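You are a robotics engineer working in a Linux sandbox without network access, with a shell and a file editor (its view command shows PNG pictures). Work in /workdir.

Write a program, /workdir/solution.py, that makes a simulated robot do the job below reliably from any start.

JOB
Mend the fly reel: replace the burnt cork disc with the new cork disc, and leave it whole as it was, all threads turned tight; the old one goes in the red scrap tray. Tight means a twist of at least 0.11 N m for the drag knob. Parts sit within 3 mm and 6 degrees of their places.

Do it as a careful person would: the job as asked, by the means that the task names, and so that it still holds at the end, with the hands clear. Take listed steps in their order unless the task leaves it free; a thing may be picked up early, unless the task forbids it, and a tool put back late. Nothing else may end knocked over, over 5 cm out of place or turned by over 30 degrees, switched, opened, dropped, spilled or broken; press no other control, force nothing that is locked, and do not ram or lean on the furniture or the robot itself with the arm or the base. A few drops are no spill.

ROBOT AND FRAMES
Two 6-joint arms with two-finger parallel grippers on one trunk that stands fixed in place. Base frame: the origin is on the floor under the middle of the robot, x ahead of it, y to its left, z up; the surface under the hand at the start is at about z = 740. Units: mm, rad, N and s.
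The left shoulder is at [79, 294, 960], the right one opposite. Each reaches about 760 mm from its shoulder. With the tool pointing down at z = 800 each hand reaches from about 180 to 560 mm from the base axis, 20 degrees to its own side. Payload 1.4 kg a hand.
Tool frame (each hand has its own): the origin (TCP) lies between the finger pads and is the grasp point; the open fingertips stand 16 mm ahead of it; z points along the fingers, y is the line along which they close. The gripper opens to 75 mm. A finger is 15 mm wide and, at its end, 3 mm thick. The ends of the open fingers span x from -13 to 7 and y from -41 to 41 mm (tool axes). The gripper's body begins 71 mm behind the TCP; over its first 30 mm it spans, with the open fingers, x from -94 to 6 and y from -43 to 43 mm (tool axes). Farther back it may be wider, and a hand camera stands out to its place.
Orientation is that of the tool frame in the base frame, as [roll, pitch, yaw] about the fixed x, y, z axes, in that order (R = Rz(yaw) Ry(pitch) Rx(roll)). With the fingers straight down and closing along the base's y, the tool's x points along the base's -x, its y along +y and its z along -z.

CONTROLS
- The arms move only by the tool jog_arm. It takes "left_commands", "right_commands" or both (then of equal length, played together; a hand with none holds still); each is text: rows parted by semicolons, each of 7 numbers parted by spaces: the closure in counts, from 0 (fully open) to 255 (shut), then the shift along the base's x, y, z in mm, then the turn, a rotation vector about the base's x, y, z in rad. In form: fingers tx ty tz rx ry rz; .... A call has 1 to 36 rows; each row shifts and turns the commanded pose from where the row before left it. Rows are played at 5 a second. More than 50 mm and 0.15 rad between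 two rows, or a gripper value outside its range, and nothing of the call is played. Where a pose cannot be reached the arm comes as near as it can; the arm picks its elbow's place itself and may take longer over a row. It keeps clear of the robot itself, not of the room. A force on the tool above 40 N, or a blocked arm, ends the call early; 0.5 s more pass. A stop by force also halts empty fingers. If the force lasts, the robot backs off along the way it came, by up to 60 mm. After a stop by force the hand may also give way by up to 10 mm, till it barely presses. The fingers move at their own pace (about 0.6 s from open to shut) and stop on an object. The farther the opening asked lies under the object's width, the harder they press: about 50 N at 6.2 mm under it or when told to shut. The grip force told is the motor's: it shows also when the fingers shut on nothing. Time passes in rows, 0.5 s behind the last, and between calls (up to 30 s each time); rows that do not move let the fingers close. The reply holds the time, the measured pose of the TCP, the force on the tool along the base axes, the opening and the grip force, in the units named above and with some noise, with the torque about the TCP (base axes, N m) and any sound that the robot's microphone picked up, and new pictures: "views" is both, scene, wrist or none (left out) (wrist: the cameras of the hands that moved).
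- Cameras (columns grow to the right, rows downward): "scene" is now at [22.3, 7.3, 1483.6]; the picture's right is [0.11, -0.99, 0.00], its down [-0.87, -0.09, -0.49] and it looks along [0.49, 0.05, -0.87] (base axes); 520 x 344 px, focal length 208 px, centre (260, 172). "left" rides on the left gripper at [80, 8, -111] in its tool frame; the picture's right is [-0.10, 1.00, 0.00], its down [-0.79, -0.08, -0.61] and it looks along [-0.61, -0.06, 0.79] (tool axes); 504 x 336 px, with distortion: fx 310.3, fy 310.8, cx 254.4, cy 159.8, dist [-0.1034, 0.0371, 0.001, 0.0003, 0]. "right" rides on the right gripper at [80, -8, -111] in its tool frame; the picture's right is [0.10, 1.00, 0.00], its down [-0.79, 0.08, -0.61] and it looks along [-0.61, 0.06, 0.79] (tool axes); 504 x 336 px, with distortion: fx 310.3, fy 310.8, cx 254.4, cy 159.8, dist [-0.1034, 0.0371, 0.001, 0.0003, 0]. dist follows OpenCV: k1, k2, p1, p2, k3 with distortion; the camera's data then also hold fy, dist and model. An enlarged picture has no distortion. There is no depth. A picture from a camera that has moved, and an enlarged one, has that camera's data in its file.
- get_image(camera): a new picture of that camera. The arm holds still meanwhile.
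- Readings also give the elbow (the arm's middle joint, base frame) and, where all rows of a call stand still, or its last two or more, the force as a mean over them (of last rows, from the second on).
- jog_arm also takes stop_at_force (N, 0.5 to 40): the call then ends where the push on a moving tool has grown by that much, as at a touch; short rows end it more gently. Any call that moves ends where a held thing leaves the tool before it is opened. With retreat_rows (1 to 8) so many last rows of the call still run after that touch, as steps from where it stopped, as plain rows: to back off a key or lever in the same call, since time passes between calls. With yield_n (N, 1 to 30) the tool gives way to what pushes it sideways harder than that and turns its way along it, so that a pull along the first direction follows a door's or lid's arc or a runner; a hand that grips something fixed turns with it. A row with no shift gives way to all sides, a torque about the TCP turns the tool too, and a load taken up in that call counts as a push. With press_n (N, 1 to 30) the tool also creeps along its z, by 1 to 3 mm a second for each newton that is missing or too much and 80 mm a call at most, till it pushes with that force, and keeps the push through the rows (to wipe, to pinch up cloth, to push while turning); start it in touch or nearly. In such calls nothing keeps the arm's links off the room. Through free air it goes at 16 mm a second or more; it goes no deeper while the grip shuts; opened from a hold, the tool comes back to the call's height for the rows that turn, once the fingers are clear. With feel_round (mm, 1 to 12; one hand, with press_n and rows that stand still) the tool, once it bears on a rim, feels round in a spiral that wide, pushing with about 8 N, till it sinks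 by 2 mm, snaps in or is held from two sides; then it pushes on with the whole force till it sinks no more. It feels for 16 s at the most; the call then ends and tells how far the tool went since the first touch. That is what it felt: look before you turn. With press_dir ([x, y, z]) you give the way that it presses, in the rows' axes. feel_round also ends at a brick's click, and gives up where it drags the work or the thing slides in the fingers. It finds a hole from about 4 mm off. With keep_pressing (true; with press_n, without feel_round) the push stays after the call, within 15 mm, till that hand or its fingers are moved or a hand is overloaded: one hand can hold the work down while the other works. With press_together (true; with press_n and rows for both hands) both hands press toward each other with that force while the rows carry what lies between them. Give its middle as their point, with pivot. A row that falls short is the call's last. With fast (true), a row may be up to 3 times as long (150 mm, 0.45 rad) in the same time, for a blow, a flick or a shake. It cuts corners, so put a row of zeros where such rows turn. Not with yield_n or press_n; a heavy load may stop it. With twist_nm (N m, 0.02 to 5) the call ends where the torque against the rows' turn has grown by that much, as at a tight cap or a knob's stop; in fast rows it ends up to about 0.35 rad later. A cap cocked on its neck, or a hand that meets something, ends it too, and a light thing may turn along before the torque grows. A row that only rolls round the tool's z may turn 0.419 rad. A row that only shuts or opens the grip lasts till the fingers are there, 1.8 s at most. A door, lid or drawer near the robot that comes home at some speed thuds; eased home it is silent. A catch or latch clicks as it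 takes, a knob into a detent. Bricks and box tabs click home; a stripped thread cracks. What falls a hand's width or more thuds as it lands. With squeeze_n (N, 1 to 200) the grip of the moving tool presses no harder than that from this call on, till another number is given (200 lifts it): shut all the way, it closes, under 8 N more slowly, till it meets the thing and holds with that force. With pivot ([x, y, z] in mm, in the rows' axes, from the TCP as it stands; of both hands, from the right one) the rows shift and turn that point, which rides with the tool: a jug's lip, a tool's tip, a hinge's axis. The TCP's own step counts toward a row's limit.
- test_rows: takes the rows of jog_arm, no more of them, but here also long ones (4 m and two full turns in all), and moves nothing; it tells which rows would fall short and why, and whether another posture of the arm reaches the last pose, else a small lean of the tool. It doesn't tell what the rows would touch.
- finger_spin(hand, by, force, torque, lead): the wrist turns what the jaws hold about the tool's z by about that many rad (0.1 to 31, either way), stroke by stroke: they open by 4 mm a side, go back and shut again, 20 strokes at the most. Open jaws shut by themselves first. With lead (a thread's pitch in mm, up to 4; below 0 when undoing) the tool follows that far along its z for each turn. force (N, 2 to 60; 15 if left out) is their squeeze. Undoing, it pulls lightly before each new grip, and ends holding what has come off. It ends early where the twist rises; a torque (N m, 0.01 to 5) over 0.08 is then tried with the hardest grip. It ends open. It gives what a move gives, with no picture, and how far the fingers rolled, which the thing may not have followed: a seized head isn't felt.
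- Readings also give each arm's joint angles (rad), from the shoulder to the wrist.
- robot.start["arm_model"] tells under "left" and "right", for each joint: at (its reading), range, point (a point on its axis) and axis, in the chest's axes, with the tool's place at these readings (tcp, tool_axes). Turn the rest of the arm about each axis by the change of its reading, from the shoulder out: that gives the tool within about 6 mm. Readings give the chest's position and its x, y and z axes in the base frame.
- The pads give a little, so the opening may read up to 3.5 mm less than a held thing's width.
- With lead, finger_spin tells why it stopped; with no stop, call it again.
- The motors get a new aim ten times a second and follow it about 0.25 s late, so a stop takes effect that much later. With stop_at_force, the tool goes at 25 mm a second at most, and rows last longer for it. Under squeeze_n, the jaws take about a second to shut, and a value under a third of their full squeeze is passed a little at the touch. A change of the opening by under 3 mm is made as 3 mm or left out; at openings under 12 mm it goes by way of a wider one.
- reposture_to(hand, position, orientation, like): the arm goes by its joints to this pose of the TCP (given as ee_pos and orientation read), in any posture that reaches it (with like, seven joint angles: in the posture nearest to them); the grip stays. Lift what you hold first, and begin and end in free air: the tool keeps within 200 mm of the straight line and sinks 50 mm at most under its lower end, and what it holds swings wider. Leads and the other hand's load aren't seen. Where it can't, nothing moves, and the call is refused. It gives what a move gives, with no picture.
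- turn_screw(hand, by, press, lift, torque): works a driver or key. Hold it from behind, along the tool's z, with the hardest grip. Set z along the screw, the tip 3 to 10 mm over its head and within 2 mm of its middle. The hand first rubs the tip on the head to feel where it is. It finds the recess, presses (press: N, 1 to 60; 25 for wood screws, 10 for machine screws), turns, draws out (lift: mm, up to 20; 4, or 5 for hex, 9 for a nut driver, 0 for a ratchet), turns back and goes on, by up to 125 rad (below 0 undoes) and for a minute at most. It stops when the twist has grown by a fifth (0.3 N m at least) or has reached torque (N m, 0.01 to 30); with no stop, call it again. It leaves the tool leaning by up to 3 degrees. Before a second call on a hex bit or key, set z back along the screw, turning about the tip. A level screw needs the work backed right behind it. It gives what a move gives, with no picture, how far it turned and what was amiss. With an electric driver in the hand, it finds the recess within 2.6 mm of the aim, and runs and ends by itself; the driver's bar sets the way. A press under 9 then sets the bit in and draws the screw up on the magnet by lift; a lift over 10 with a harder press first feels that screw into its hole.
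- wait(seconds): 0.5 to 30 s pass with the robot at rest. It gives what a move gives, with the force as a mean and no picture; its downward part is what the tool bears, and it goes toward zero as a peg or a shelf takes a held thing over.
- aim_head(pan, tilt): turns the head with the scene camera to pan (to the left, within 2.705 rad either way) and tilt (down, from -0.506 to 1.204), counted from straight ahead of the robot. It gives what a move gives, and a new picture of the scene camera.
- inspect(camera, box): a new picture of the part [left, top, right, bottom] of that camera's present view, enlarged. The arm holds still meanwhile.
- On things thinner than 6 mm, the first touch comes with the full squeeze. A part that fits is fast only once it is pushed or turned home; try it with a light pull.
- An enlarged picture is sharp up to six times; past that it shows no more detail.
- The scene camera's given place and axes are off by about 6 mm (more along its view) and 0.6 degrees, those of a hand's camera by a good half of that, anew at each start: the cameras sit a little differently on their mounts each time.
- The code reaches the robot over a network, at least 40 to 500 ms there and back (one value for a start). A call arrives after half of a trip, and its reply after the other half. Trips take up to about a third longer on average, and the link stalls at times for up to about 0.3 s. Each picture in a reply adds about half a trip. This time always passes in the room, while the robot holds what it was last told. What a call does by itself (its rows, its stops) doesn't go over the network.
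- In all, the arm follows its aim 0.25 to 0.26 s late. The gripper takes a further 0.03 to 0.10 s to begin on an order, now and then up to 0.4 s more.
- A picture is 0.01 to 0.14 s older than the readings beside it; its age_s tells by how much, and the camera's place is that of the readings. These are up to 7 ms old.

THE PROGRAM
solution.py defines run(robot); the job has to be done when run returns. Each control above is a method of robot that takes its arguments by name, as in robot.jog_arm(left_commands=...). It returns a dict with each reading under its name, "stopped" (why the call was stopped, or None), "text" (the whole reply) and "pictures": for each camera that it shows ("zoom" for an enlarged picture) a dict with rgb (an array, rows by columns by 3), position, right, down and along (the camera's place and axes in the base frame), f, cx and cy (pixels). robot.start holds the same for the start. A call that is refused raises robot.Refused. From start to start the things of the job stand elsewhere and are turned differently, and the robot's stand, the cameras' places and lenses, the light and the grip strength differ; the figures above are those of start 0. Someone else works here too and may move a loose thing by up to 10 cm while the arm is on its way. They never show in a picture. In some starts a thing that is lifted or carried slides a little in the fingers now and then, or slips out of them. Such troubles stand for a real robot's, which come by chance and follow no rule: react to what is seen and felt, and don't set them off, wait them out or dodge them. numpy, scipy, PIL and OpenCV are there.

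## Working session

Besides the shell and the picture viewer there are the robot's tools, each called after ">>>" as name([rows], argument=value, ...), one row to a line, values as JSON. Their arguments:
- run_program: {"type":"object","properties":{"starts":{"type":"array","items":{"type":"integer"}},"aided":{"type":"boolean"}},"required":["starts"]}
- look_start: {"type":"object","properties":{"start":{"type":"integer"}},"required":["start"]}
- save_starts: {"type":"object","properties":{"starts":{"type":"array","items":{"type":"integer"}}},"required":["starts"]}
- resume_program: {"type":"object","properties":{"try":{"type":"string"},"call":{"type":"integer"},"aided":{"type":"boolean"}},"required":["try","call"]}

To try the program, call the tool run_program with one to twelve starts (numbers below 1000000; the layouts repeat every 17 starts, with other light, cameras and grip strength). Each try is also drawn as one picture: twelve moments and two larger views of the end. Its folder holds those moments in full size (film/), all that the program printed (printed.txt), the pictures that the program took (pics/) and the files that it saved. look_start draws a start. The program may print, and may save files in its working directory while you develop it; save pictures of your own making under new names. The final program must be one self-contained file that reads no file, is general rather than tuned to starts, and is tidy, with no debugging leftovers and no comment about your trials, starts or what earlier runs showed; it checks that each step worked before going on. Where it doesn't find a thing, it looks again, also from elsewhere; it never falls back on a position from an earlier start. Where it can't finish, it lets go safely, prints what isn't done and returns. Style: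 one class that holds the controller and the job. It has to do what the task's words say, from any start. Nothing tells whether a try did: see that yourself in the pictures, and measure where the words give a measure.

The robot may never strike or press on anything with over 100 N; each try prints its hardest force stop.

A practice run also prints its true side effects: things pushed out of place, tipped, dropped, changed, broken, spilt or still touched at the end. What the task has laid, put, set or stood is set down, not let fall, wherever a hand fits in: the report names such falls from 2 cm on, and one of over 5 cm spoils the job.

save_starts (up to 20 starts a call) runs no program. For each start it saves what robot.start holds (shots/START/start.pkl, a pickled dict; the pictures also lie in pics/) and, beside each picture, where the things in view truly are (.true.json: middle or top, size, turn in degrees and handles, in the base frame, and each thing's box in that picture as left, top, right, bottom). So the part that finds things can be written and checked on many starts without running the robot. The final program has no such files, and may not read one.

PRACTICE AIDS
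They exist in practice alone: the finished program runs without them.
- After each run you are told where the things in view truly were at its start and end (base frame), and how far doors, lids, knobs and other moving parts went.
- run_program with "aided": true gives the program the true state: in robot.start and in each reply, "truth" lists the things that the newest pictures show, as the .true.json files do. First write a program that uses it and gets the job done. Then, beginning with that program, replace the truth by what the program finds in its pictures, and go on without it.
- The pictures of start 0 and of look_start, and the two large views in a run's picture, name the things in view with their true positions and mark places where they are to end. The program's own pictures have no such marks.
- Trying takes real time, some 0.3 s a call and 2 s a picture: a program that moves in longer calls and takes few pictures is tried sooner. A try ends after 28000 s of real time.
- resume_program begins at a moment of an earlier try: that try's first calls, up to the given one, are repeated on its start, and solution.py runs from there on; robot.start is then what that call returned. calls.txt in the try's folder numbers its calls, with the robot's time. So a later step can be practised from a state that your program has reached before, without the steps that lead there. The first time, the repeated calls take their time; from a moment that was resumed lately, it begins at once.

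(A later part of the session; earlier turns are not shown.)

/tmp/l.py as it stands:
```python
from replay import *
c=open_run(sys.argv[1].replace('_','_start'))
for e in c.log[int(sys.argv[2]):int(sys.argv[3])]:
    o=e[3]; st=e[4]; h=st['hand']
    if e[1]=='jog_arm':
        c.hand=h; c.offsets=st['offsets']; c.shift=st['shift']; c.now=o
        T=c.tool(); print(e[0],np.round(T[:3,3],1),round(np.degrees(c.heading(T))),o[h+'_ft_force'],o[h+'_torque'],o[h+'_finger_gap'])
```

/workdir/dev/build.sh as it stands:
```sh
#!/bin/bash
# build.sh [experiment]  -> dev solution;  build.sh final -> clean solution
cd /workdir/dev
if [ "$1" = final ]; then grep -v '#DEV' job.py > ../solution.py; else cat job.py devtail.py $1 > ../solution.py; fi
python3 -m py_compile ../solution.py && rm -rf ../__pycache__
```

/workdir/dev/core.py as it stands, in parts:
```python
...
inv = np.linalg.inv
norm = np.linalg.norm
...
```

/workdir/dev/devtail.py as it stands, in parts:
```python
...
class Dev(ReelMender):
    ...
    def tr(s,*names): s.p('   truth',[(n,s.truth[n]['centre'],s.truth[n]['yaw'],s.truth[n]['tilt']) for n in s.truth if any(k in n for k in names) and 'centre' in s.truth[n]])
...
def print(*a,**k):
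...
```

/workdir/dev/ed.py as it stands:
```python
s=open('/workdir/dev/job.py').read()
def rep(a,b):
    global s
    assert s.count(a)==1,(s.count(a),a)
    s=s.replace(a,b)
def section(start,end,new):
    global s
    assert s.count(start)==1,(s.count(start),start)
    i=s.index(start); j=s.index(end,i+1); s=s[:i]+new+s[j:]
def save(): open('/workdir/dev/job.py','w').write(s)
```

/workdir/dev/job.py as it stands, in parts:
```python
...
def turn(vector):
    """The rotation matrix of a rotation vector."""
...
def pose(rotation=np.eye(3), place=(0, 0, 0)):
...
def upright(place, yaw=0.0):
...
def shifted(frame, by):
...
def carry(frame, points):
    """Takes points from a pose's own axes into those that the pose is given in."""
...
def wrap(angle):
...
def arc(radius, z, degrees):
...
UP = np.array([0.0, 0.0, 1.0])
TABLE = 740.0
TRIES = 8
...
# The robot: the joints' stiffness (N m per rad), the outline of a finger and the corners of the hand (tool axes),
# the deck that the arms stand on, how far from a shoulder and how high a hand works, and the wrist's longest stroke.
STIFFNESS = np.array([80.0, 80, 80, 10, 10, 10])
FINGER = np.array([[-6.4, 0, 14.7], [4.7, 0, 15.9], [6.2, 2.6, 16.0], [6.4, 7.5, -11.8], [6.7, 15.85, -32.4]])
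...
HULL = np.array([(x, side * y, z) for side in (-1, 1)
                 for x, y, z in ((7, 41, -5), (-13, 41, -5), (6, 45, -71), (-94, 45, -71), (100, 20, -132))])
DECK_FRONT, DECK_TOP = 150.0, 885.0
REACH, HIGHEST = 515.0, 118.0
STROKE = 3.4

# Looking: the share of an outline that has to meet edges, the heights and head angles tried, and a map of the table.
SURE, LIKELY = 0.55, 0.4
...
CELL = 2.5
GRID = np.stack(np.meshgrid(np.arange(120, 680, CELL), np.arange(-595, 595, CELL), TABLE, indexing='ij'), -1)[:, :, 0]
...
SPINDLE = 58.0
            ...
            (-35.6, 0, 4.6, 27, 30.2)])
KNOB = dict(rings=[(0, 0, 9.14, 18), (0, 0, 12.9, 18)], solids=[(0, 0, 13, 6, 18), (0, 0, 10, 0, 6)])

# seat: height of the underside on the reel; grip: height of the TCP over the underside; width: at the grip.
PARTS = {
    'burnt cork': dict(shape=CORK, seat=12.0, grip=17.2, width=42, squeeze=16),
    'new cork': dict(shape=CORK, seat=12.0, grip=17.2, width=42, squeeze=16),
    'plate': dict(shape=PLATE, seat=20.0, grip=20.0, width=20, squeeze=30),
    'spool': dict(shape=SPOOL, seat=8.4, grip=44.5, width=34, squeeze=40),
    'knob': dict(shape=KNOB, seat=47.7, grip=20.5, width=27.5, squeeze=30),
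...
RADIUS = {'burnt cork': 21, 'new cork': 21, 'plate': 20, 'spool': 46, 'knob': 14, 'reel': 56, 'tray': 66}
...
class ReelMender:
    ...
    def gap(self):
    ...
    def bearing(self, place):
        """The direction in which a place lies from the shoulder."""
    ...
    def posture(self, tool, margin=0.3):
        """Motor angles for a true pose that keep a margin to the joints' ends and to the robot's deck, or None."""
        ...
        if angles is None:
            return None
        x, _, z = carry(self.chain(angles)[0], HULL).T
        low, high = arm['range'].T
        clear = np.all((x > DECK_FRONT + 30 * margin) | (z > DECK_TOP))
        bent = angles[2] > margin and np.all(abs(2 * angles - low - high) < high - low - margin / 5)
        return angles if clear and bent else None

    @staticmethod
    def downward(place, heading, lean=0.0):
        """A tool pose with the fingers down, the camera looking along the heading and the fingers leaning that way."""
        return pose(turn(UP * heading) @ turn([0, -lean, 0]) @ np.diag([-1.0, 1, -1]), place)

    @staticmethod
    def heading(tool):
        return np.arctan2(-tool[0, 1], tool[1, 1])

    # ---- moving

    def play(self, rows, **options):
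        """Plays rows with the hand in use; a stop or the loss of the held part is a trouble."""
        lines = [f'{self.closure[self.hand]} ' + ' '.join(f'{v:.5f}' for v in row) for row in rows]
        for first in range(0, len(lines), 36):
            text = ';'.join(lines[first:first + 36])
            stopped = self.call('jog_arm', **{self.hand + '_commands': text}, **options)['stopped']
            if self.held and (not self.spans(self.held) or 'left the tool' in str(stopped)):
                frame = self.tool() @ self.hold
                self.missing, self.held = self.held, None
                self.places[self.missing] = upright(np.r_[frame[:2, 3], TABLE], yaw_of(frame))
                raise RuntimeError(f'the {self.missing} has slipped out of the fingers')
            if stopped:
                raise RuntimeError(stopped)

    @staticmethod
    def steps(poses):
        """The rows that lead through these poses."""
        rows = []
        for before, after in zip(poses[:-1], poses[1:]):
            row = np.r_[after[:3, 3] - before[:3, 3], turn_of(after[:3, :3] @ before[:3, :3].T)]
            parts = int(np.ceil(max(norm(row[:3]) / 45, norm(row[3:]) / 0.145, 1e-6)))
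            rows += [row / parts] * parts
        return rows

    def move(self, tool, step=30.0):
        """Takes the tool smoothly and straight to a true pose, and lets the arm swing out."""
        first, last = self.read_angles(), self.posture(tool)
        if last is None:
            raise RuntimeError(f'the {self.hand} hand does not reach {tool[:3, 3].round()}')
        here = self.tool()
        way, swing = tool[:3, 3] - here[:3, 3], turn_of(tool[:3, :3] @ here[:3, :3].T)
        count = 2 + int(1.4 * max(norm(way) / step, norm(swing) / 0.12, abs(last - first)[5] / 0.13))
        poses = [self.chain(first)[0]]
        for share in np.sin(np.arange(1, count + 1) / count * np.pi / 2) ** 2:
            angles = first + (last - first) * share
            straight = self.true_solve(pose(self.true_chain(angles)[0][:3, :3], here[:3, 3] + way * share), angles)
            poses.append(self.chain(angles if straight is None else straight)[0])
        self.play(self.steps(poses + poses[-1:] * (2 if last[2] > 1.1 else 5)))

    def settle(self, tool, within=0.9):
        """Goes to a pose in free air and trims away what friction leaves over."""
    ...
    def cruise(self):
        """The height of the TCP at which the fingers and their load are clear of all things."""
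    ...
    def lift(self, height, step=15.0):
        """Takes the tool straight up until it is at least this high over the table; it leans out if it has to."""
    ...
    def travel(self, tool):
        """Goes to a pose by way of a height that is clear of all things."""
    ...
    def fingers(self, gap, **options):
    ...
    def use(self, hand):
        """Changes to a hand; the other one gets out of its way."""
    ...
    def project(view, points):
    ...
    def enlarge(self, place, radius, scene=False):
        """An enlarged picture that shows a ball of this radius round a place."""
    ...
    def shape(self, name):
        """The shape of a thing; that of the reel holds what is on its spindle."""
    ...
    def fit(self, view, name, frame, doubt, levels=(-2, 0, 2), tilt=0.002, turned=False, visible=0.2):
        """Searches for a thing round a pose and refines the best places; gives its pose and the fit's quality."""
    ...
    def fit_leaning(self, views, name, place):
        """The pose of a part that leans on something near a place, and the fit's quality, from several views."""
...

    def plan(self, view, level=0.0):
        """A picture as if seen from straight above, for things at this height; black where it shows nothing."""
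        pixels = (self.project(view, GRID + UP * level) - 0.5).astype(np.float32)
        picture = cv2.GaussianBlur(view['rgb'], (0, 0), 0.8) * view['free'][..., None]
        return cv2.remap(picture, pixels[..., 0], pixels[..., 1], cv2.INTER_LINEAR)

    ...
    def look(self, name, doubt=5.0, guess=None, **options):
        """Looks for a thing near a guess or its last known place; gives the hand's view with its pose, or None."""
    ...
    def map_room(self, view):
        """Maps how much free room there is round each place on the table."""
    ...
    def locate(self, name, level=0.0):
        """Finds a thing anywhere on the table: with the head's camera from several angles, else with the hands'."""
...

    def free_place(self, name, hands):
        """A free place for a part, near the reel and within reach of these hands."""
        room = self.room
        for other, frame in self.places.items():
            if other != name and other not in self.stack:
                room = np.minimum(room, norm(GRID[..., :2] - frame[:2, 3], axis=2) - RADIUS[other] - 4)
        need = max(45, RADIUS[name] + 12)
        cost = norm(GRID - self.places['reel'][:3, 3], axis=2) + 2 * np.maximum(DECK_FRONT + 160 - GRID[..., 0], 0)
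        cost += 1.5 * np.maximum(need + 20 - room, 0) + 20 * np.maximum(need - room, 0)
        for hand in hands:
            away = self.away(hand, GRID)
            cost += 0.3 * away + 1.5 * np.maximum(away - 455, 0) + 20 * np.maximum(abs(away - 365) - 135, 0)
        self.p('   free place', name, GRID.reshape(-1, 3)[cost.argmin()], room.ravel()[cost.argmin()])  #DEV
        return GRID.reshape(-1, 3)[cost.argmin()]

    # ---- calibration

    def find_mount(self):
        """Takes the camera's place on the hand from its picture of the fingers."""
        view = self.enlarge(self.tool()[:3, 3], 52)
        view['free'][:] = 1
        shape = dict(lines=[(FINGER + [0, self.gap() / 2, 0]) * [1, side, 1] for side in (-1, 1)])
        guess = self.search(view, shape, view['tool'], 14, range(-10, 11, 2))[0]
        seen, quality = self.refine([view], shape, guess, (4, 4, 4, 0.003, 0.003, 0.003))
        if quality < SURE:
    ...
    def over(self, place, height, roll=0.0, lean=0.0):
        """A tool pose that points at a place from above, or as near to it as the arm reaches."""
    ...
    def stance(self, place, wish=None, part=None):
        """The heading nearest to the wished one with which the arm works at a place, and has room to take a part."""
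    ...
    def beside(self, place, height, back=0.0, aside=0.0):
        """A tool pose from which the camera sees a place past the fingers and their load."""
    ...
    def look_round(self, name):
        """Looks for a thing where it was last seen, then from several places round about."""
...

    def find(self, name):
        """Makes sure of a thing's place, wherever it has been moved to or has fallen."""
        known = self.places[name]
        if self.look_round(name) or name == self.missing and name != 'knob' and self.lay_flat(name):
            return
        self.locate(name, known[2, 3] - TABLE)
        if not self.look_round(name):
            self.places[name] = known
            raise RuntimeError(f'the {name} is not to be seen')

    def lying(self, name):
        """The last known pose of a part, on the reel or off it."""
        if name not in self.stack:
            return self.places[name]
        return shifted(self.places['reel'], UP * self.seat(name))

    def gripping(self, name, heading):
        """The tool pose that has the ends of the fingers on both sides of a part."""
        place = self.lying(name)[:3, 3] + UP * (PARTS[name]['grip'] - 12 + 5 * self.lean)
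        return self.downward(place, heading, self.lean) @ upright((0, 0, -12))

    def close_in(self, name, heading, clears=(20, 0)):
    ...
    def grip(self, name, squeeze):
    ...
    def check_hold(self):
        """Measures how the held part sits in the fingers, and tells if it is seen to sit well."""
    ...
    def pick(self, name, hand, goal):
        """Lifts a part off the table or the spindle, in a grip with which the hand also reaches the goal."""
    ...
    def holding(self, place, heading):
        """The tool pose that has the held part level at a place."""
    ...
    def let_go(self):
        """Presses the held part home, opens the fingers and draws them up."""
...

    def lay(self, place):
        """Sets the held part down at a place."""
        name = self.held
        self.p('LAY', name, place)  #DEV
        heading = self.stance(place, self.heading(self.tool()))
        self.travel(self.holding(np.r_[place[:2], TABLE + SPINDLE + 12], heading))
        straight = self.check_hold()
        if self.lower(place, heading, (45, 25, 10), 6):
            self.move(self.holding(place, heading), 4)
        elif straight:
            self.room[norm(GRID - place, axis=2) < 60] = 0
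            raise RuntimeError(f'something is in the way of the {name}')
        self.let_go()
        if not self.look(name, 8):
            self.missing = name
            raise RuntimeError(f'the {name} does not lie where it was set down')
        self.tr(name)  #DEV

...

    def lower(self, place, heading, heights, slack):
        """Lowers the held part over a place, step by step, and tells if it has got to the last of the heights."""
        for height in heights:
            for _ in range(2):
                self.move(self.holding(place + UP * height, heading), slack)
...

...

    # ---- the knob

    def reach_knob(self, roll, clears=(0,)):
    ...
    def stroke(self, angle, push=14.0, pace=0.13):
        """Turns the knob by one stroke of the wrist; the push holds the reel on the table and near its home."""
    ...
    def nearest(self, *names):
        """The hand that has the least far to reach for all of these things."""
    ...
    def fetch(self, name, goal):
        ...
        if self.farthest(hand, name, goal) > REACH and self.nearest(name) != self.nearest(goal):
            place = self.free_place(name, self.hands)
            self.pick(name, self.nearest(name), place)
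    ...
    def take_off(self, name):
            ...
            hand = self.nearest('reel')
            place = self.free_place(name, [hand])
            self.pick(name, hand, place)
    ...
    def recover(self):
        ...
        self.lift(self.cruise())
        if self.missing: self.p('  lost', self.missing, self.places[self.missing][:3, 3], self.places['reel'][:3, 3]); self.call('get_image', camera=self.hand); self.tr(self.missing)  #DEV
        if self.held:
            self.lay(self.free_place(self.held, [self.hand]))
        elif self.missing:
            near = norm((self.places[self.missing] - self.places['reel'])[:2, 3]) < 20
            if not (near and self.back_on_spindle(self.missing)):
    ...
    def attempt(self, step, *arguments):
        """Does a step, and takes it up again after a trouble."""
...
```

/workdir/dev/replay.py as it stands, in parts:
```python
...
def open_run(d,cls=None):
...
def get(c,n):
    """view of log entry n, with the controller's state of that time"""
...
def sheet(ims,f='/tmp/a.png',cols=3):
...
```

View /tmp/a.png

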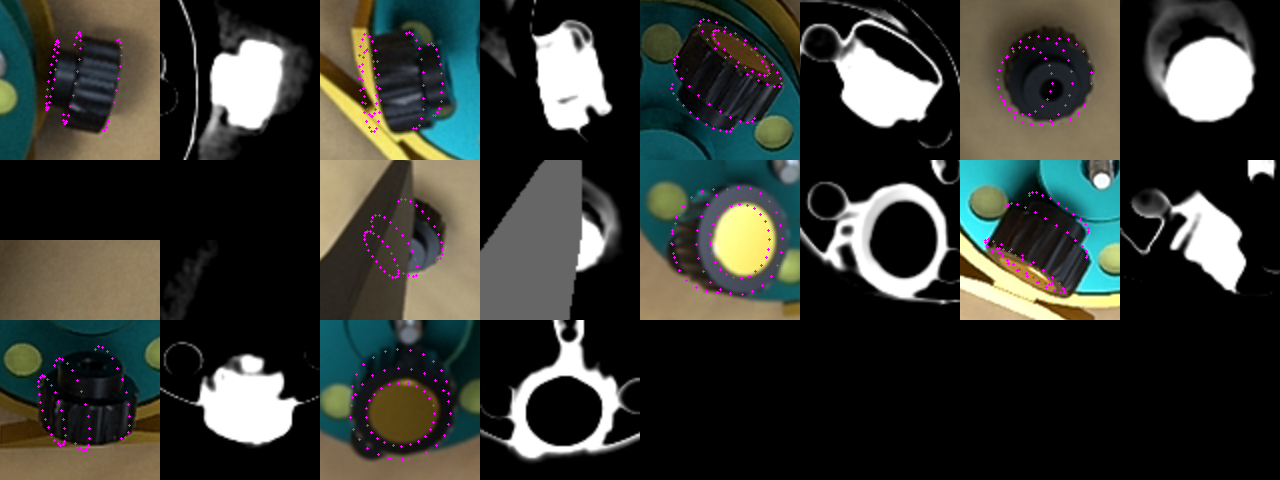

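```bash
cd /workdir/dev && export PYTHONPATH=.:$PYTHONPATH; cat > /tmp/p41.py <<'EOF'
import ed
ed.rep('''# the deck that the arms stand on, how far from a shoulder and how high a hand works, and the wrist's longest stroke.
''','''# the deck that the arms stand on, how far from a shoulder and how high a hand works, the wrist's longest stroke,
# and how far the fingers can lean back and forward with their ends at the table.
''')
ed.rep('''STROKE = 3.4
''','''STROKE = 3.4
LEANS = (-0.5, 0.85)
''')
ed.rep('''KNOB = dict(rings=[(0, 0, 9.14, 18), (0, 0, 12.9, 18)], solids=[(0, 0, 13, 6, 18), (0, 0, 10, 0, 6)])
''','''KNOB = dict(rings=[(0, 0, 9.14, 18), (0, 0, 12.9, 18)], solids=[(0, 0, 13, 6, 18), (0, 0, 10, 0, 6)])

# The tilts (degrees) at which the knob rests on a table, with the height of its middle, and those at which it may lean.
KNOB_RESTS = {1: 10.0, 56: 13.9, 90: 13.7, 179: 8.0}
KNOB_LEANS = (20, 38, 73, 110, 135)
''')
ed.rep('''    def plan(self, view, level=0.0):
''','''    @staticmethod
    def blackness(view):
        """How surely each pixel shows something black rather than a shadow, which keeps its hue."""
        red, green, blue = cv2.GaussianBlur(view['rgb'].astype(np.float32), (0, 0), 1).transpose(2, 0, 1)
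        tint = (np.maximum(green - red, 0) + np.maximum(red - blue, 0)) / (green + 15)
        black = np.clip(np.minimum(2.2 - 6 * tint, 3 - 3.3 * green / np.median(green)), 0, 1)
        return np.where(view['free'], black, 0.4).astype(np.float32)

    def knob_stencil(self, view, frame):
        """Weights round the knob's middle: above zero on its black body, below zero on its cap and just outside."""
        middle = carry(frame, UP * 10)
        scale = view['f'] / carry(inv(view['camera']), middle)[2]
        half, band = int(24 * scale), 2 * int(2.5 * scale) + 1

        def disc(radius, *levels):
            points = carry(frame, np.vstack([arc(radius, z, range(0, 360, 15)) for z in levels]))
            pixels = (self.project(view, points) - self.project(view, middle) + half).round().astype(np.int32)
            return cv2.fillConvexPoly(np.zeros((2 * half + 1,) * 2, np.float32), cv2.convexHull(pixels), 1)

        body = np.max([disc(radius, low, high) for _, _, radius, low, high in KNOB['solids']], axis=0)
        near = cv2.dilate(body, cv2.getStructuringElement(cv2.MORPH_ELLIPSE, (band, band)))
        if carry(inv(frame), view['camera'][:3, 3])[2] > 18:
            body *= 1 - disc(*KNOB['rings'][0][2:])
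        return body / body.sum() - (near - body) / (near - body).sum()

    def fit_tumbled(self, views, place, radius):
        """The pose of the knob within a radius of a place, whichever way up it is, and the fit's quality."""
        axis = np.linspace(-radius, radius, 71)
        spots = np.stack(np.meshgrid(place[0] + axis, place[1] + axis, TABLE + np.arange(4, 70, 2)), -1).reshape(-1, 3)
        blacks = [self.blackness(view) for view in views]
        pixels = [np.clip(self.project(view, spots) + 1, 0, np.add(view['free'].shape[::-1], 1)).astype(int).T
                  for view in views]
        fits = []
        for tilt in (*KNOB_RESTS, *KNOB_LEANS):
            resting = abs(spots[:, 2] - TABLE - KNOB_RESTS.get(tilt, np.inf)) < 3.5
            for way in np.arange(0, 2 * np.pi, 0.25 / np.sin(np.radians(tilt))):
                frame = pose(turn(turn(UP * way) @ [np.radians(tilt), 0, 0]), place) @ upright((0, 0, -10))
                votes = np.mean([np.pad(cv2.filter2D(black, -1, self.knob_stencil(view, frame)), 1)[v, u]
                                 for view, black, (u, v) in zip(views, blacks, pixels)], axis=0) + 0.06 * resting
                fits.append((shifted(frame, spots[votes.argmax()] - place), votes.max()))
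        return max(fits, key=lambda fit: fit[1])

    def plan(self, view, level=0.0):
''')
ed.section('''    def free_place(self, name, hands):
''','''    # ---- calibration
''','''    def room_for(self, name):
        """The free room round each place of the grid; the part itself does not count."""
        room = self.room
        for other, frame in self.places.items():
            if other != name and other not in self.stack:
                room = np.minimum(room, norm(GRID[..., :2] - frame[:2, 3], axis=2) - RADIUS[other] - 4)
        return room

    def free_places(self, name, hands):
        """Places for a part, the best first: free, near the reel and within reach of these hands."""
        room, need = self.room_for(name), max(45, RADIUS[name] + 12)
        cost = norm(GRID - self.places['reel'][:3, 3], axis=2) + 2 * np.maximum(DECK_FRONT + 160 - GRID[..., 0], 0)
        cost += 1.5 * np.maximum(need + 20 - room, 0) + 20 * np.maximum(need - room, 0)
        for hand in hands:
            away = self.away(hand, GRID)
            cost += 0.3 * away + 1.5 * np.maximum(away - 455, 0) + 20 * np.maximum(abs(away - 365) - 135, 0)
        return GRID.reshape(-1, 3)[np.argsort(cost, axis=None)]

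    def roomy(self, tool, room):
        """Tells if the arm gets down to a leaning pose, with the hand's body and camera clear of all things."""
        corners = carry(tool, HULL[HULL[:, 2] < -70])
        low = corners[corners[:, 2] < TABLE + SPINDLE + 8]
        i, j = np.clip((low - GRID[0, 0])[:, :2] / CELL, 0, np.array(room.shape) - 1).astype(int).T
        return np.all(room[i, j] > 15) and all(self.posture(shifted(tool, UP * z), 0.5) is not None for z in (0, 80))

    def tipping_place(self):
        """A free place for the knob and a heading, at which the fingers can lean all the way back and forward."""
        room = self.room_for('knob')
        for place in self.free_places('knob', [self.hand])[:15000:50]:
            for heading in self.bearing(place) + np.array([0.7, -0.7, 1.2, -1.2]):
                if all(self.roomy(self.pinching(place + UP * 10, heading, lean), room) for lean in LEANS):
                    return place, heading
        raise RuntimeError('there is no room to turn the knob over')

''')
ed.s=ed.s.replace("self.free_place(name, self.hands)","self.free_places(name, self.hands)[0]").replace("self.free_place(name, [hand])","self.free_places(name, [hand])[0]").replace("self.free_place(self.held, [self.hand])","self.free_places(self.held, [self.hand])[0]")
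ed.rep('''    @staticmethod
    def heading(tool):
''','''    def pinching(self, point, heading, lean):
        """As downward, with the ends of the fingers on both sides of a point."""
        return self.downward(point, heading, lean) @ upright((0, 0, -12))

    @staticmethod
    def heading(tool):
''')
ed.rep('''        """The tool pose that has the ends of the fingers on both sides of a part."""
        place = self.lying(name)[:3, 3] + UP * (PARTS[name]['grip'] - 12 + 5 * self.lean)
        return self.downward(place, heading, self.lean) @ upright((0, 0, -12))
''','''        """The tool pose at which the fingers take a part."""
        point = self.lying(name)[:3, 3] + UP * (PARTS[name]['grip'] - 12 + 5 * self.lean)
        return self.pinching(point, heading, self.lean)
''')
ed.section('''    def find(self, name):
''','''    def lying(self, name):
''','''    def find_near(self, name):
        """Tells if a thing is near its last known place; a part that has fallen there is set right."""
        if name == self.missing == 'knob':
            return self.stand_up()
        return self.look_round(name) or name == self.missing and self.lay_flat(name)

    def find(self, name):
        """Makes sure of a thing's place, wherever it has been moved to or has fallen."""
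        if not self.find_near(name):
            known = self.places[name]
            self.locate(name, known[2, 3] - TABLE)
            if not self.find_near(name):
                self.places[name] = known
                raise RuntimeError(f'the {name} is not to be seen')

''')
ed.section('''    def lay(self, place):
''','''    def lower(self, place, heading, heights, slack):
''','''    def lay(self, place, heading=None):
        """Sets the held part down at a place; one that has tumbled counts as missing until it is seen upright."""
        name, tumbled = self.held, self.held == self.missing
        self.p('LAY', name, place)  #DEV
        if heading is None:
            heading = self.stance(place, self.heading(self.tool()))
        self.travel(self.holding(np.r_[place[:2], TABLE + SPINDLE + 12], heading))
        straight = not tumbled and self.check_hold()
        if self.lower(place, heading, (45, 25, 10), 6):
            self.move(self.holding(place, heading), 4)
        elif straight:
            self.room[norm(GRID - place, axis=2) < 60] = 0
            raise RuntimeError(f'something is in the way of the {name}')
        self.let_go()
        if not tumbled and not self.look(name, 8):
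            self.missing = name
            raise RuntimeError(f'the {name} does not lie where it was set down')
        self.tr(name)  #DEV

''')
ed.rep('''    # ---- the knob
''','''    # ---- fallen parts

    def fallen_grip(self, name, frame):
        """A tool pose that takes a tilted part, leaning its way as far as there is room; and the lean that rights it."""
        point, room = carry(frame, UP * (PARTS[name]['grip'] - 12)), self.room_for(name)
        tilt, uphill, out = np.arccos(frame[2, 2]), np.arctan2(-frame[1, 2], -frame[0, 2]), self.bearing(point)
        if np.sin(tilt) < 0.05:
            tilt, headings = -tilt, out + np.array([0.7, -0.7, 1.2, -1.2, 0])
        elif abs(wrap(uphill - out)) > np.pi / 2:
            tilt, headings = -tilt, [uphill + np.pi]
        else:
            headings = [uphill]
        for outward in (0, 0.15, 0.3):
            for lean in np.linspace(np.clip(tilt, LEANS[0], 0.55), 0, 6):
                for heading in headings:
                    tool = pose(turn(turn(UP * out) @ [0, -outward, 0]), point) @ self.pinching([0, 0, 0], heading, lean)
                    if self.roomy(tool, room):
                        self.p('   fallen grip', np.degrees([tilt, lean, wrap(heading - out), outward]))  #DEV
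                        return tool, lean - tilt
        raise RuntimeError(f'the {self.hand} hand does not reach the fallen {name}')

    def take_fallen(self, name, frame):
        """Lifts a tilted part."""
        tool, self.lean = self.fallen_grip(name, frame)
        self.fingers(PARTS[name]['width'] + 13)
        for clear in (50, 20):
            self.settle(shifted(tool, UP * clear), 1.5)
        self.move(tool, 5)
        self.grip(name, PARTS[name]['squeeze'])
        self.held, self.hold = name, inv(tool) @ frame
        self.lift(self.cruise() + RADIUS[name] * norm(frame[:2, 2]), 7)

    def lay_flat(self, name):
        """Takes up a fallen part that leans on something and sets it down flat; tells if there was such a part."""
        place, views = self.places[name][:3, 3], []
        for back, aside in ((40, 0), (60, 70), (60, -70)):
            self.travel(self.beside(place, 165, back, aside))
            views.append(self.enlarge(place, 110))
        frame, quality = self.fit_leaning(views, name, place)
        self.p('   LEANING', name, round(quality, 2), frame[:3, 3], np.degrees(np.arccos(frame[2, 2]))); self.tr(name, 'frame')  #DEV
        if quality < SURE - 0.05 or frame[2, 2] < 0.55:
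            return False
        self.take_fallen(name, frame)
        self.missing = None
        self.lay(self.free_places(name, [self.hand])[0])
        return True

    def tumbled_pose(self):
        """The knob's pose, from three sides, at first from afar and then from close by; None if it is not there."""
        place = np.r_[self.places['knob'][:2, 3], TABLE + 25]
        for height, radius in ((170, 140), (100, 30)):
            self.use(min(self.hands, key=lambda hand: self.away(hand, place) - 40 * (hand == self.hand)))
            self.fingers(75)
            views = []
            for roll in (-1.2, 0, 1.2):
                self.travel(self.over(place - turn(UP * (self.bearing(place) + roll)) @ [70, 0, 0], height, roll))
                views.append(self.enlarge(place, radius + 20))
            frame, quality = self.fit_tumbled(views, place, radius)
            place = carry(frame, UP * 10)
            self.p('   TUMBLED', radius, round(quality, 2), carry(frame, UP * 9), np.degrees([np.arccos(frame[2, 2]), np.arctan2(frame[1, 2], frame[0, 2])]).round()); self.tr('knob')  #DEV
        return frame if quality > LIKELY else None

    def stand_up(self):
        """Tips the fallen knob over, a quarter turn at a time, till it stands on the table; tells if it is there."""
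        for _ in range(TRIES):
            frame = self.tumbled_pose()
            if frame is None:
                return False
            self.places['knob'] = upright(np.r_[frame[:2, 3], TABLE])
            if frame[2, 2] > 0.98 and frame[2, 3] < TABLE + 5:
                return True
            place, heading = self.tipping_place()
            self.take_fallen('knob', frame)
            self.lean = np.clip(self.lean, *LEANS)
            self.hold = inv(self.pinching(UP * 13, 0, self.lean))
            self.lay(place, heading)
        raise RuntimeError('the knob does not stand up')

    # ---- the knob
''')
ed.rep('''        elif self.missing:
            near =''','''        if self.missing:
            near =''')
ed.save()
EOF
python3 /tmp/p41.py && awk 'length>120 && !/#DEV/ {print FILENAME": "FNR": "length}' job.py; grep -n "free_place(" job.py
cat > e19.py <<'EOF'
class Drops(Dev):
    """drops the knob several times in the carry near the reel, and lets the program set it right"""
    def drop(s,rng):
        s.pick('knob',s.nearest('knob'),s.places['reel'][:3,3])
        R=s.places['reel'][:3,3]; b=s.bearing(R)+np.pi+rng.uniform(-1.6,1.6); r=rng.choice([rng.uniform(8,45),rng.uniform(45,130)])
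        p=R+r*np.array([np.cos(b),np.sin(b),0]); p[0]=max(p[0],300)
        s.travel(s.holding(p+UP*70,s.stance(p,s.heading(s.tool()))))
        F=s.tool()@s.hold; s.held=None; s.fingers(s.gap()+4); s.fingers(0)
        s.missing='knob'; s.places['knob']=upright(np.r_[F[:2,3],TABLE])
        s.p('DROP',round(r),F[:2,3])
def run(robot):
    d=Drops(robot); rng=np.random.default_rng(int(d.now['pictures']['scene']['rgb'].sum()))
    try:
        d.attempt(d.find_things)
        for h in d.hands: d.attempt(d.calibrate,h)
        d.attempt(d.unscrew)
        for k in range(4):
            d.attempt(d.drop,rng)
            first=[1]
            def step():
                if first: first.pop(); raise RuntimeError('dropped')
            d.attempt(step); d.p('RESCUED',d.stack[-1]); d.tr('knob')
    except Exception as e: traceback.print_exc(file=d.out); print(repr(e)[:90])
    finally: d.save(); d.out.flush()
EOF
./build.sh e19.py
```

```text
job.py: 1243: 121
job.py: 1255: 121
```

>>> run_program(starts=[135,136,137,138], aided=true)

```text
start 135: the program ran to its end; ended at 944 s after 427 calls; force stops 0; side effects: none; picture: runs/037_start135/film.png
truly, at the start (base frame, mm): reel frame middle [480.0, 82.0, 769.0], turned -85.0 degrees; new cork disc middle [387.0, 427.0, 760.0], turned -106.0 degrees; reel spool middle [474.0, 82.0, 771.0], turned -85.0 degrees; drag knob middle [474.0, 82.0, 797.0], turned -85.0 degrees; red scrap tray top [509.0, -133.0, 744.0], turned 91.0 degrees; reel service board middle [435.0, 369.0, 750.0], turned -106.0 degrees; scrap tray middle [509.0, -133.0, 751.0], turned -89.0 degrees
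truly, at the end (base frame, mm): reel frame middle [477.0, 82.0, 769.0], turned -83.0 degrees; new cork disc middle [387.0, 427.0, 760.0], turned -106.0 degrees; reel spool middle [472.0, 80.0, 771.0], turned -95.0 degrees; drag knob middle [513.0, -8.0, 749.0], turned 151.0 degrees; red scrap tray top [509.0, -133.0, 744.0], turned 91.0 degrees; scrap tray middle [509.0, -133.0, 751.0], turned -89.0 degrees; leaflet middle [711.0, 44.0, 873.0], turned -89.0 degrees; reel service board middle [435.0, 369.0, 750.0], turned -106.0 degrees

start 136: the program ran to its end; ended at 867 s after 399 calls; force stops 0; side effects: none; picture: runs/037_start136/film.png
truly, at the start (base frame, mm): reel frame middle [383.0, 2.0, 769.0], turned -111.0 degrees; new cork disc middle [434.0, 373.0, 760.0], turned -114.0 degrees; reel spool middle [378.0, 4.0, 771.0], turned -111.0 degrees; drag knob middle [378.0, 4.0, 797.0], turned -111.0 degrees; red scrap tray top [498.0, -157.0, 744.0], turned 96.0 degrees; reel service board middle [474.0, 309.0, 750.0], turned -114.0 degrees; scrap tray middle [498.0, -157.0, 751.0], turned -84.0 degrees; leaflet middle [713.0, 116.0, 873.0], turned -90.0 degrees
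truly, at the end (base frame, mm): reel frame middle [384.0, 0.0, 769.0], turned -110.0 degrees; new cork disc middle [434.0, 373.0, 760.0], turned -114.0 degrees; reel spool middle [378.0, 2.0, 771.0], turned -110.0 degrees; drag knob middle [340.0, 287.0, 754.0], turned 72.0 degrees; red scrap tray top [498.0, -157.0, 744.0], turned 96.0 degrees; reel service board middle [474.0, 309.0, 750.0], turned -114.0 degrees; leaflet middle [713.0, 116.0, 873.0], turned -90.0 degrees; scrap tray middle [498.0, -157.0, 751.0], turned -84.0 degrees
RuntimeError('there is no room to turn the knob over')

start 137: the program ran to its end; ended at 1122 s after 508 calls; force stops 0; side effects: none; picture: runs/037_start137/film.png
truly, at the start (base frame, mm): reel frame middle [327.0, 177.0, 769.0], turned -128.0 degrees; new cork disc middle [363.0, 417.0, 760.0], turned -84.0 degrees; reel spool middle [323.0, 180.0, 771.0], turned -128.0 degrees; drag knob middle [323.0, 180.0, 797.0], turned -128.0 degrees; red scrap tray top [418.0, -146.0, 744.0], turned 107.0 degrees; reel service board middle [429.0, 382.0, 750.0], turned -84.0 degrees; scrap tray middle [418.0, -146.0, 751.0], turned -73.0 degrees; leaflet middle [667.0, 137.0, 873.0], turned -88.0 degrees
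truly, at the end (base frame, mm): reel frame middle [327.0, 177.0, 769.0], turned -128.0 degrees; new cork disc middle [363.0, 417.0, 760.0], turned -84.0 degrees; reel spool middle [322.0, 180.0, 771.0], turned -128.0 degrees; drag knob middle [307.0, 276.0, 749.0], turned 107.0 degrees; red scrap tray top [418.0, -146.0, 744.0], turned 107.0 degrees; reel service board middle [429.0, 382.0, 750.0], turned -84.0 degrees; leaflet middle [667.0, 137.0, 873.0], turned -88.0 degrees; scrap tray middle [418.0, -146.0, 751.0], turned -73.0 degrees

start 138: the program ran to its end; ended at 1387 s after 654 calls; force stops 0; side effects: none; picture: runs/037_start138/film.png
truly, at the start (base frame, mm): reel frame middle [319.0, 22.0, 769.0], turned -101.0 degrees; new cork disc middle [274.0, 244.0, 760.0], turned -59.0 degrees; reel spool middle [314.0, 23.0, 771.0], turned -101.0 degrees; drag knob middle [314.0, 23.0, 797.0], turned -101.0 degrees; red scrap tray top [405.0, -223.0, 744.0], turned 77.0 degrees; reel service board middle [349.0, 240.0, 750.0], turned -59.0 degrees; scrap tray middle [405.0, -223.0, 751.0], turned -103.0 degrees; leaflet middle [593.0, 2.0, 873.0], turned -89.0 degrees
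truly, at the end (base frame, mm): reel frame middle [337.0, 31.0, 769.0], turned -108.0 degrees; new cork disc middle [274.0, 244.0, 760.0], turned -59.0 degrees; reel spool middle [332.0, 33.0, 771.0], turned -139.0 degrees; drag knob middle [482.0, 375.0, 749.0], turned 78.0 degrees; red scrap tray top [405.0, -223.0, 744.0], turned 77.0 degrees; reel service board middle [349.0, 240.0, 750.0], turned -59.0 degrees; leaflet middle [593.0, 2.0, 873.0], turned -89.0 degrees; scrap tray middle [405.0, -223.0, 751.0], turned -103.0 degrees
```

```bash
cd /workdir; cat > dev/kk.sh <<'EOF'
#!/bin/bash
for d in /workdir/runs/$1_start*; do echo "== ${d##*start}"; awk '/DROP/{on=1} on' $d/out.txt | grep -A1 -E "DROP|TUMBLED 30|fallen grip|LAY|TROUBLE|RESCUED" | grep -E "DROP|TUMBLED 30|fallen grip|LAY|TROUBLE|RESCUED|truth" | sed -E "s/truth \[\('drag knob', //; s/RuntimeError//; s/\)\]$//; s/\.0//g; s/([0-9]{3})\.[0-9]+/\1/g; s/ +/ /g; s/, \[?/,/g" | awk '{ if ($2 ~ /^\[/) printf " T%s", $2; else printf "\n%s", $0 }' | cut -c1-120 | head -${2:-40}; echo; done
EOF
chmod +x dev/kk.sh; dev/kk.sh 037 34
```

```text
== 135

242 DROP 21 [453 924]
242 TROUBLE ('dropped')
258 TUMBLED 30 0.71 [444 94.79 787] [ 56. 152.] T[447,96,788],-97,49
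258 fallen grip [56. 31.51 -04 0. ]
267 LAY knob [342 107 740. ]
291 TUMBLED 30 0.58 [344 106 747. ] [ 1. -90.] T[348,107,749],-133,0
291 RESCUED spool T[348,107,749],-133,0
312 DROP 35 [448 104]
312 TROUBLE ('dropped')
328 TUMBLED 30 0.59 [4485 1068 783. ] [ 1. -90.] T[451,106,785],-134,0
328 fallen grip [-1. -1. 40.11 0. ]
336 LAY knob [342 107 740. ]
360 TUMBLED 30 0.55 [344 109 747. ] [ 1. -90.] T[348,111,749],151,0
360 RESCUED spool T[348,111,749],151,0
377 DROP 100 [418 -7.8 ]
377 TROUBLE ('dropped')
393 TUMBLED 30 0.58 [419 -67 749. ] [ 1. -90.] T[422,-4,749],151,0
393 RESCUED spool T[422,-4,749],151,0
411 DROP 102 [511 -10.66]
411 TROUBLE ('dropped')
427 TUMBLED 30 0.61 [509 -8.93 749. ] [ 1. -90.] T[513,-8,749],151,0
427 RESCUED spool T[513,-8,749],151,0

== 136

245 DROP 19 [3588 -10.71]
245 TROUBLE ('dropped')
265 TUMBLED 30 0.29 [361 -33.13 781] [56. 31.] T[340,287,754],72,90
303 TUMBLED 30 0.72 [329 290 752. ] [ 90. 168.] T[340,287,754],72,90
303 TROUBLE ('there is no room to turn the knob over')
319 TUMBLED 30 0.7 [329 290 752. ] [ 90. 168.] T[340,287,754],72,90
319 TROUBLE ('there is no room to turn the knob over')
335 TUMBLED 30 0.71 [329 289 752. ] [ 90. 168.] T[340,287,754],72,90
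335 TROUBLE ('there is no room to turn the knob over')
351 TUMBLED 30 0.69 [329 289 752. ] [ 90. 168.] T[340,287,754],72,90
351 TROUBLE ('there is no room to turn the knob over')
367 TUMBLED 30 0.7 [329 2903 752. ] [ 90. 168.] T[340,287,754],72,90
367 TROUBLE ('there is no room to turn the knob over')
383 TUMBLED 30 0.72 [329 290 752. ] [ 90. 168.] T[340,287,754],72,90
383 TROUBLE ('there is no room to turn the knob over')
399 TUMBLED 30 0.69 [329 290 752. ] [ 90. 168.] T[340,287,754],72,90
399 TROUBLE ('there is no room to turn the knob over')
 d.attempt(step); d.p('RESCUED',d.stack[-1]); d.tr('knob')

== 137

210 DROP 38 [298 202]
210 TROUBLE ('dropped')
226 TUMBLED 30 0.63 [254 256 747. ] [179. -90.] T[261,253,749],-155,180
226 fallen grip [-179. -11.46 40.11 0. ]
241 TROUBLE ('the fingers have missed the knob')
257 TUMBLED 30 0.64 [253 2575 747. ] [179. -90.] T[261,253,749],-155,180
257 fallen grip [-179. -11.46 40.11 0. ]
273 LAY knob [385. 62.5 740. ]
298 TUMBLED 30 0.7 [399 72.97 749. ] [179. -90.] T[402,71,749],-143,180
298 fallen grip [-179. -28.65 68.75 0. ]
306 LAY knob [385. 62.5 740. ]
331 TUMBLED 30 0.69 [382 61.37 756. ] [90. 39.] T[385,60,754],-56,90
331 fallen grip [-90. -28.65 75.46 0. ]
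340 LAY knob [385. 62.5 740. ]
364 TUMBLED 30 0.68 [382 638 751. ] [ 1. -90.] T[385,61,749],17,0
364 RESCUED spool T[385,61,749],17,0
384 DROP 94 [306 275]
384 TROUBLE ('dropped')
400 TUMBLED 30 0.71 [306 275 747. ] [ 1. -90.] T[313,272,749],16,0
400 RESCUED spool T[313,272,749],16,0
419 DROP 33 [3024 205]
419 TROUBLE ('dropped')
435 TUMBLED 30 0.52 [302 2066 7856] [ 20. 119.] T[307,203,787],16,19
435 fallen grip [ 20. 20. -39.35 0. ]
443 LAY knob [385. 62.5 740. ]
467 TUMBLED 30 0.68 [386. 64.98 751. ] [ 1. -90.] T[389,63,749],107,0
467 RESCUED spool T[389,63,749],107,0
492 DROP 100 [301. 279]
492 TROUBLE ('dropped')
508 TUMBLED 30 0.74 [301 279 747. ] [ 1. -90.] T[307,276,749],107,0
508 RESCUED spool T[307,276,749],107,0

== 138

239 DROP 55 [302 -16.45]
239 TROUBLE ('dropped')
256 TUMBLED 30 0.69 [284 -37.29 751. ] [179. -90.] T[283,-32,751],53,170
256 fallen grip [-179. -28.65 -68.75 0. ]
262 TROUBLE ('something is in the way of the fingers')
280 TUMBLED 30 0.69 [284 -37.97 751. ] [179. -90.] T[283,-32,751],54,171
280 fallen grip [-179. -28.65 -68.75 0. ]
285 TROUBLE ('something is in the way of the fingers')
303 TUMBLED 30 0.67 [284 -37.51 751. ] [179. -90.] T[283,-32,751],54,171
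303 fallen grip [-179. -28.65 -68.75 0. ]
309 TROUBLE ('something is in the way of the fingers')
327 TUMBLED 30 0.68 [284 -37.91 751. ] [179. -90.] T[283,-32,751],54,171
327 fallen grip [-179. -28.65 -68.75 0. ]
334 TROUBLE ('something is in the way of the fingers')
351 TUMBLED 30 0.69 [284 -39.28 750] [135. 72.] T[283,-32,751],54,171
351 fallen grip [-135. -11.46 22.83 0. ]
361 TROUBLE ('the fingers have missed the knob')
379 TUMBLED 30 0.56 [286 -40.46 751. ] [179. -90.] T[286,-33,749],51,180
379 fallen grip [-179. -28.65 -68.75 0. ]
388 LAY knob [ 290. -222 740. ]
413 TUMBLED 30 0.68 [ 294 -223 752. ] [90. 96.] T[296,-217,754],176,90
413 fallen grip [-90. -28.65 78.21 0. ]
421 LAY knob [ 290. -222 740. ]
445 TUMBLED 30 0.58 [ 287 -236 747. ] [ 1. -90.] T[291,-228,749],-169,0
445 RESCUED spool T[291,-228,749],-169,0
464 DROP 10 [301 22.25]
464 TROUBLE ('dropped')
486 TUMBLED 30 0.73 [238 157 754. ] [90. 10.] T[238,162,754],95,90
486 fallen grip [-90. -11.46 48.99 0. ]
494 LAY knob [480. 375. 740.]
518 TUMBLED 30 0.54 [475 383 747. ] [ 1. -90.] T[474,390,749],106,0
518 RESCUED spool T[474,390,749],106,0
537 DROP 104 [3271 1329]
```

```bash
cd /workdir/dev && export PYTHONPATH=.:$PYTHONPATH; ./kk.sh 037 200 | tail -22; python3 /tmp/l.py 037_137 227 242 | cut -c1-120;  python3 /tmp/l.py 037_137 262 282 | cut -c1-120; cat > /tmp/k4.py <<'EOF'
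from replay import *
ims=[]
for r in ('037_start136','037_start138','037_start137'):
    c=open_run(r); n=[e[0] for e in c.log if e[1]=='aim_head' and e[2]['pan']==0][-1]+1
    v=get(c,n); c.map_room(v); p=c.plan(v)
    room=c.room_for('knob')
    im=p.copy(); im[room<15]=im[room<15]//3
    ims.append(im[::-1,::-1])
sheet(ims,cols=3)
EOF
python3 /tmp/k4.py
```

```text
464 DROP 10 [301 22.25]
464 TROUBLE ('dropped')
486 TUMBLED 30 0.73 [238 157 754. ] [90. 10.] T[238,162,754],95,90
486 fallen grip [-90. -11.46 48.99 0. ]
494 LAY knob [480. 375. 740.]
518 TUMBLED 30 0.54 [475 383 747. ] [ 1. -90.] T[474,390,749],106,0
518 RESCUED spool T[474,390,749],106,0
537 DROP 104 [3271 1329]
537 TROUBLE ('dropped')
553 TUMBLED 30 0.53 [327 132 755. ] [ 1. -90.] T[328,138,757],107,0
553 fallen grip [-1. -1. 40.11 0. ]
561 LAY knob [480. 375. 740.]
586 TUMBLED 30 0.56 [476 375 747. ] [ 1. -90.] T[476,382,749],41,0
586 RESCUED spool T[476,382,749],41,0
604 DROP 56 [300 58.55]
604 TROUBLE ('dropped')
620 TUMBLED 30 0.7 [297 814 754. ] [ 90. 139.] T[299,85,754],51,90
620 fallen grip [90. 31.51 1.76 0. ]
629 LAY knob [480. 375. 740.]
654 TUMBLED 30 0.57 [4831 3682 747. ] [ 1. -90.] T[482,375,749],78,0
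654 RESCUED spool T[482,375,749],78,0

227 [201.3 285.2 841.1] -22 [3.1, 2.0, 0.5] [-0.07, 0.39, -0.15] 40.1
228 [201.3 285.2 841.1] -22 [4.2, 1.7, 1.6] [-0.12, 0.38, -0.13] 40.1
229 [201.3 285.2 841.1] -22 [2.4, 1.3, 1.0] [-0.03, 0.27, -0.12] 40.1
230 [201.3 285.2 841.1] -22 [1.5, 0.0, 0.5] [-0.05, 0.27, -0.16] 40.1
231 [201.3 285.2 841.1] -22 [0.7, 2.1, 1.1] [-0.08, 0.24, -0.14] 40.1
232 [201.3 285.2 841.1] -22 [1.2, 1.5, 1.6] [-0.09, 0.29, -0.13] 40.1
233 [201.3 285.2 841.1] -22 [1.5, 1.0, 1.4] [-0.15, 0.32, -0.16] 40.1
234 [201.3 285.2 841.1] -22 [1.6, 1.1, 1.4] [-0.09, 0.27, -0.17] 40.1
235 [201.3 285.2 841.1] -22 [2.1, 2.3, 0.0] [-0.11, 0.31, -0.15] 40.1
236 [201.3 285.2 841.1] -22 [0.7, 1.0, 1.6] [-0.09, 0.29, -0.11] 40.1
237 [201.3 285.2 841.1] -22 [1.1, 0.6, 0.9] [-0.09, 0.3, -0.12] 40.1
238 [201.3 285.2 841.1] -22 [1.3, 0.8, 0.1] [-0.09, 0.26, -0.14] 40.1
239 [201.3 285.2 841.1] -22 [1.6, 0.4, 1.7] [-0.14, 0.32, -0.17] 40.1
240 [201.3 285.5 841.1] -22 [2.4, 1.0, 1.6] [-0.12, 0.28, -0.18] 40.1
241 [200.7 286.3 840.1] -21 [0.2, 1.1, 0.1] [-0.09, 0.03, -0.13] 0.0
262 [201.2 282.3 841.7] -23 [0.7, 0.3, 1.0] [-0.12, 0.23, -0.14] 40.0
263 [201.2 282.3 841.7] -23 [1.7, 0.9, 0.4] [-0.09, 0.25, -0.14] 40.0
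264 [201.2 282.3 841.7] -23 [1.7, 0.7, 1.0] [-0.07, 0.27, -0.15] 40.0
265 [201.2 282.3 841.7] -23 [0.9, 0.6, 1.2] [-0.08, 0.28, -0.17] 40.0
266 [201.2 282.3 841.7] -23 [0.5, 0.0, 1.2] [-0.08, 0.23, -0.15] 40.0
267 [201.2 282.3 841.7] -23 [1.0, 0.1, 1.1] [-0.12, 0.27, -0.14] 40.0
268 [201.2 282.3 841.7] -23 [1.3, 0.2, 0.9] [-0.09, 0.25, -0.13] 40.0
269 [201.2 282.3 841.7] -23 [1.4, 1.1, 0.9] [-0.06, 0.26, -0.15] 40.0
270 [201.2 282.3 841.7] -23 [0.8, 0.4, 0.0] [-0.11, 0.27, -0.21] 40.0
271 [250.7 257.  761.5] 27 [-1.1, -0.4, 0.3] [-0.05, -0.01, -0.03] 40.0
272 [251.2 258.2 761.2] 27 [0.6, -0.7, -0.3] [-0.01, 0.04, 0.01] 27.0
273 [251.1 259.4 811.5] 27 [-0.4, 0.6, -0.7] [0.0, -0.01, -0.02] 27.0
274 [250.2 259.  831.1] 27 [2.1, -0.3, -2.4] [-0.02, -0.06, -0.02] 27.0
275 [379.4  57.6 832.7] 33 [0.1, 0.6, -0.1] [-0.02, 0.05, -0.04] 27.0
276 [376.9  56.4 806.3] 33 [-0.2, -0.6, 0.2] [0.0, 0.03, -0.05] 27.0
277 [377.5  56.9 786.6] 32 [-0.7, 0.3, -0.2] [-0.02, 0.04, 0.04] 27.0
278 [376.   58.9 770.8] 33 [-0.5, 0.4, 0.8] [0.01, 0.0, 0.02] 27.0
279 [377.9  57.6 764.9] 32 [-1.0, 1.2, 3.2] [0.01, 0.06, -0.01] 27.0
280 [378.5  57.6 764.2] 32 [-1.3, 0.1, 4.2] [0.02, 0.07, -0.02] 27.0
281 [378.8  57.7 764.2] 32 [-3.7, 4.4, 3.7] [-0.02, 0.03, -0.01] 27.0
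```

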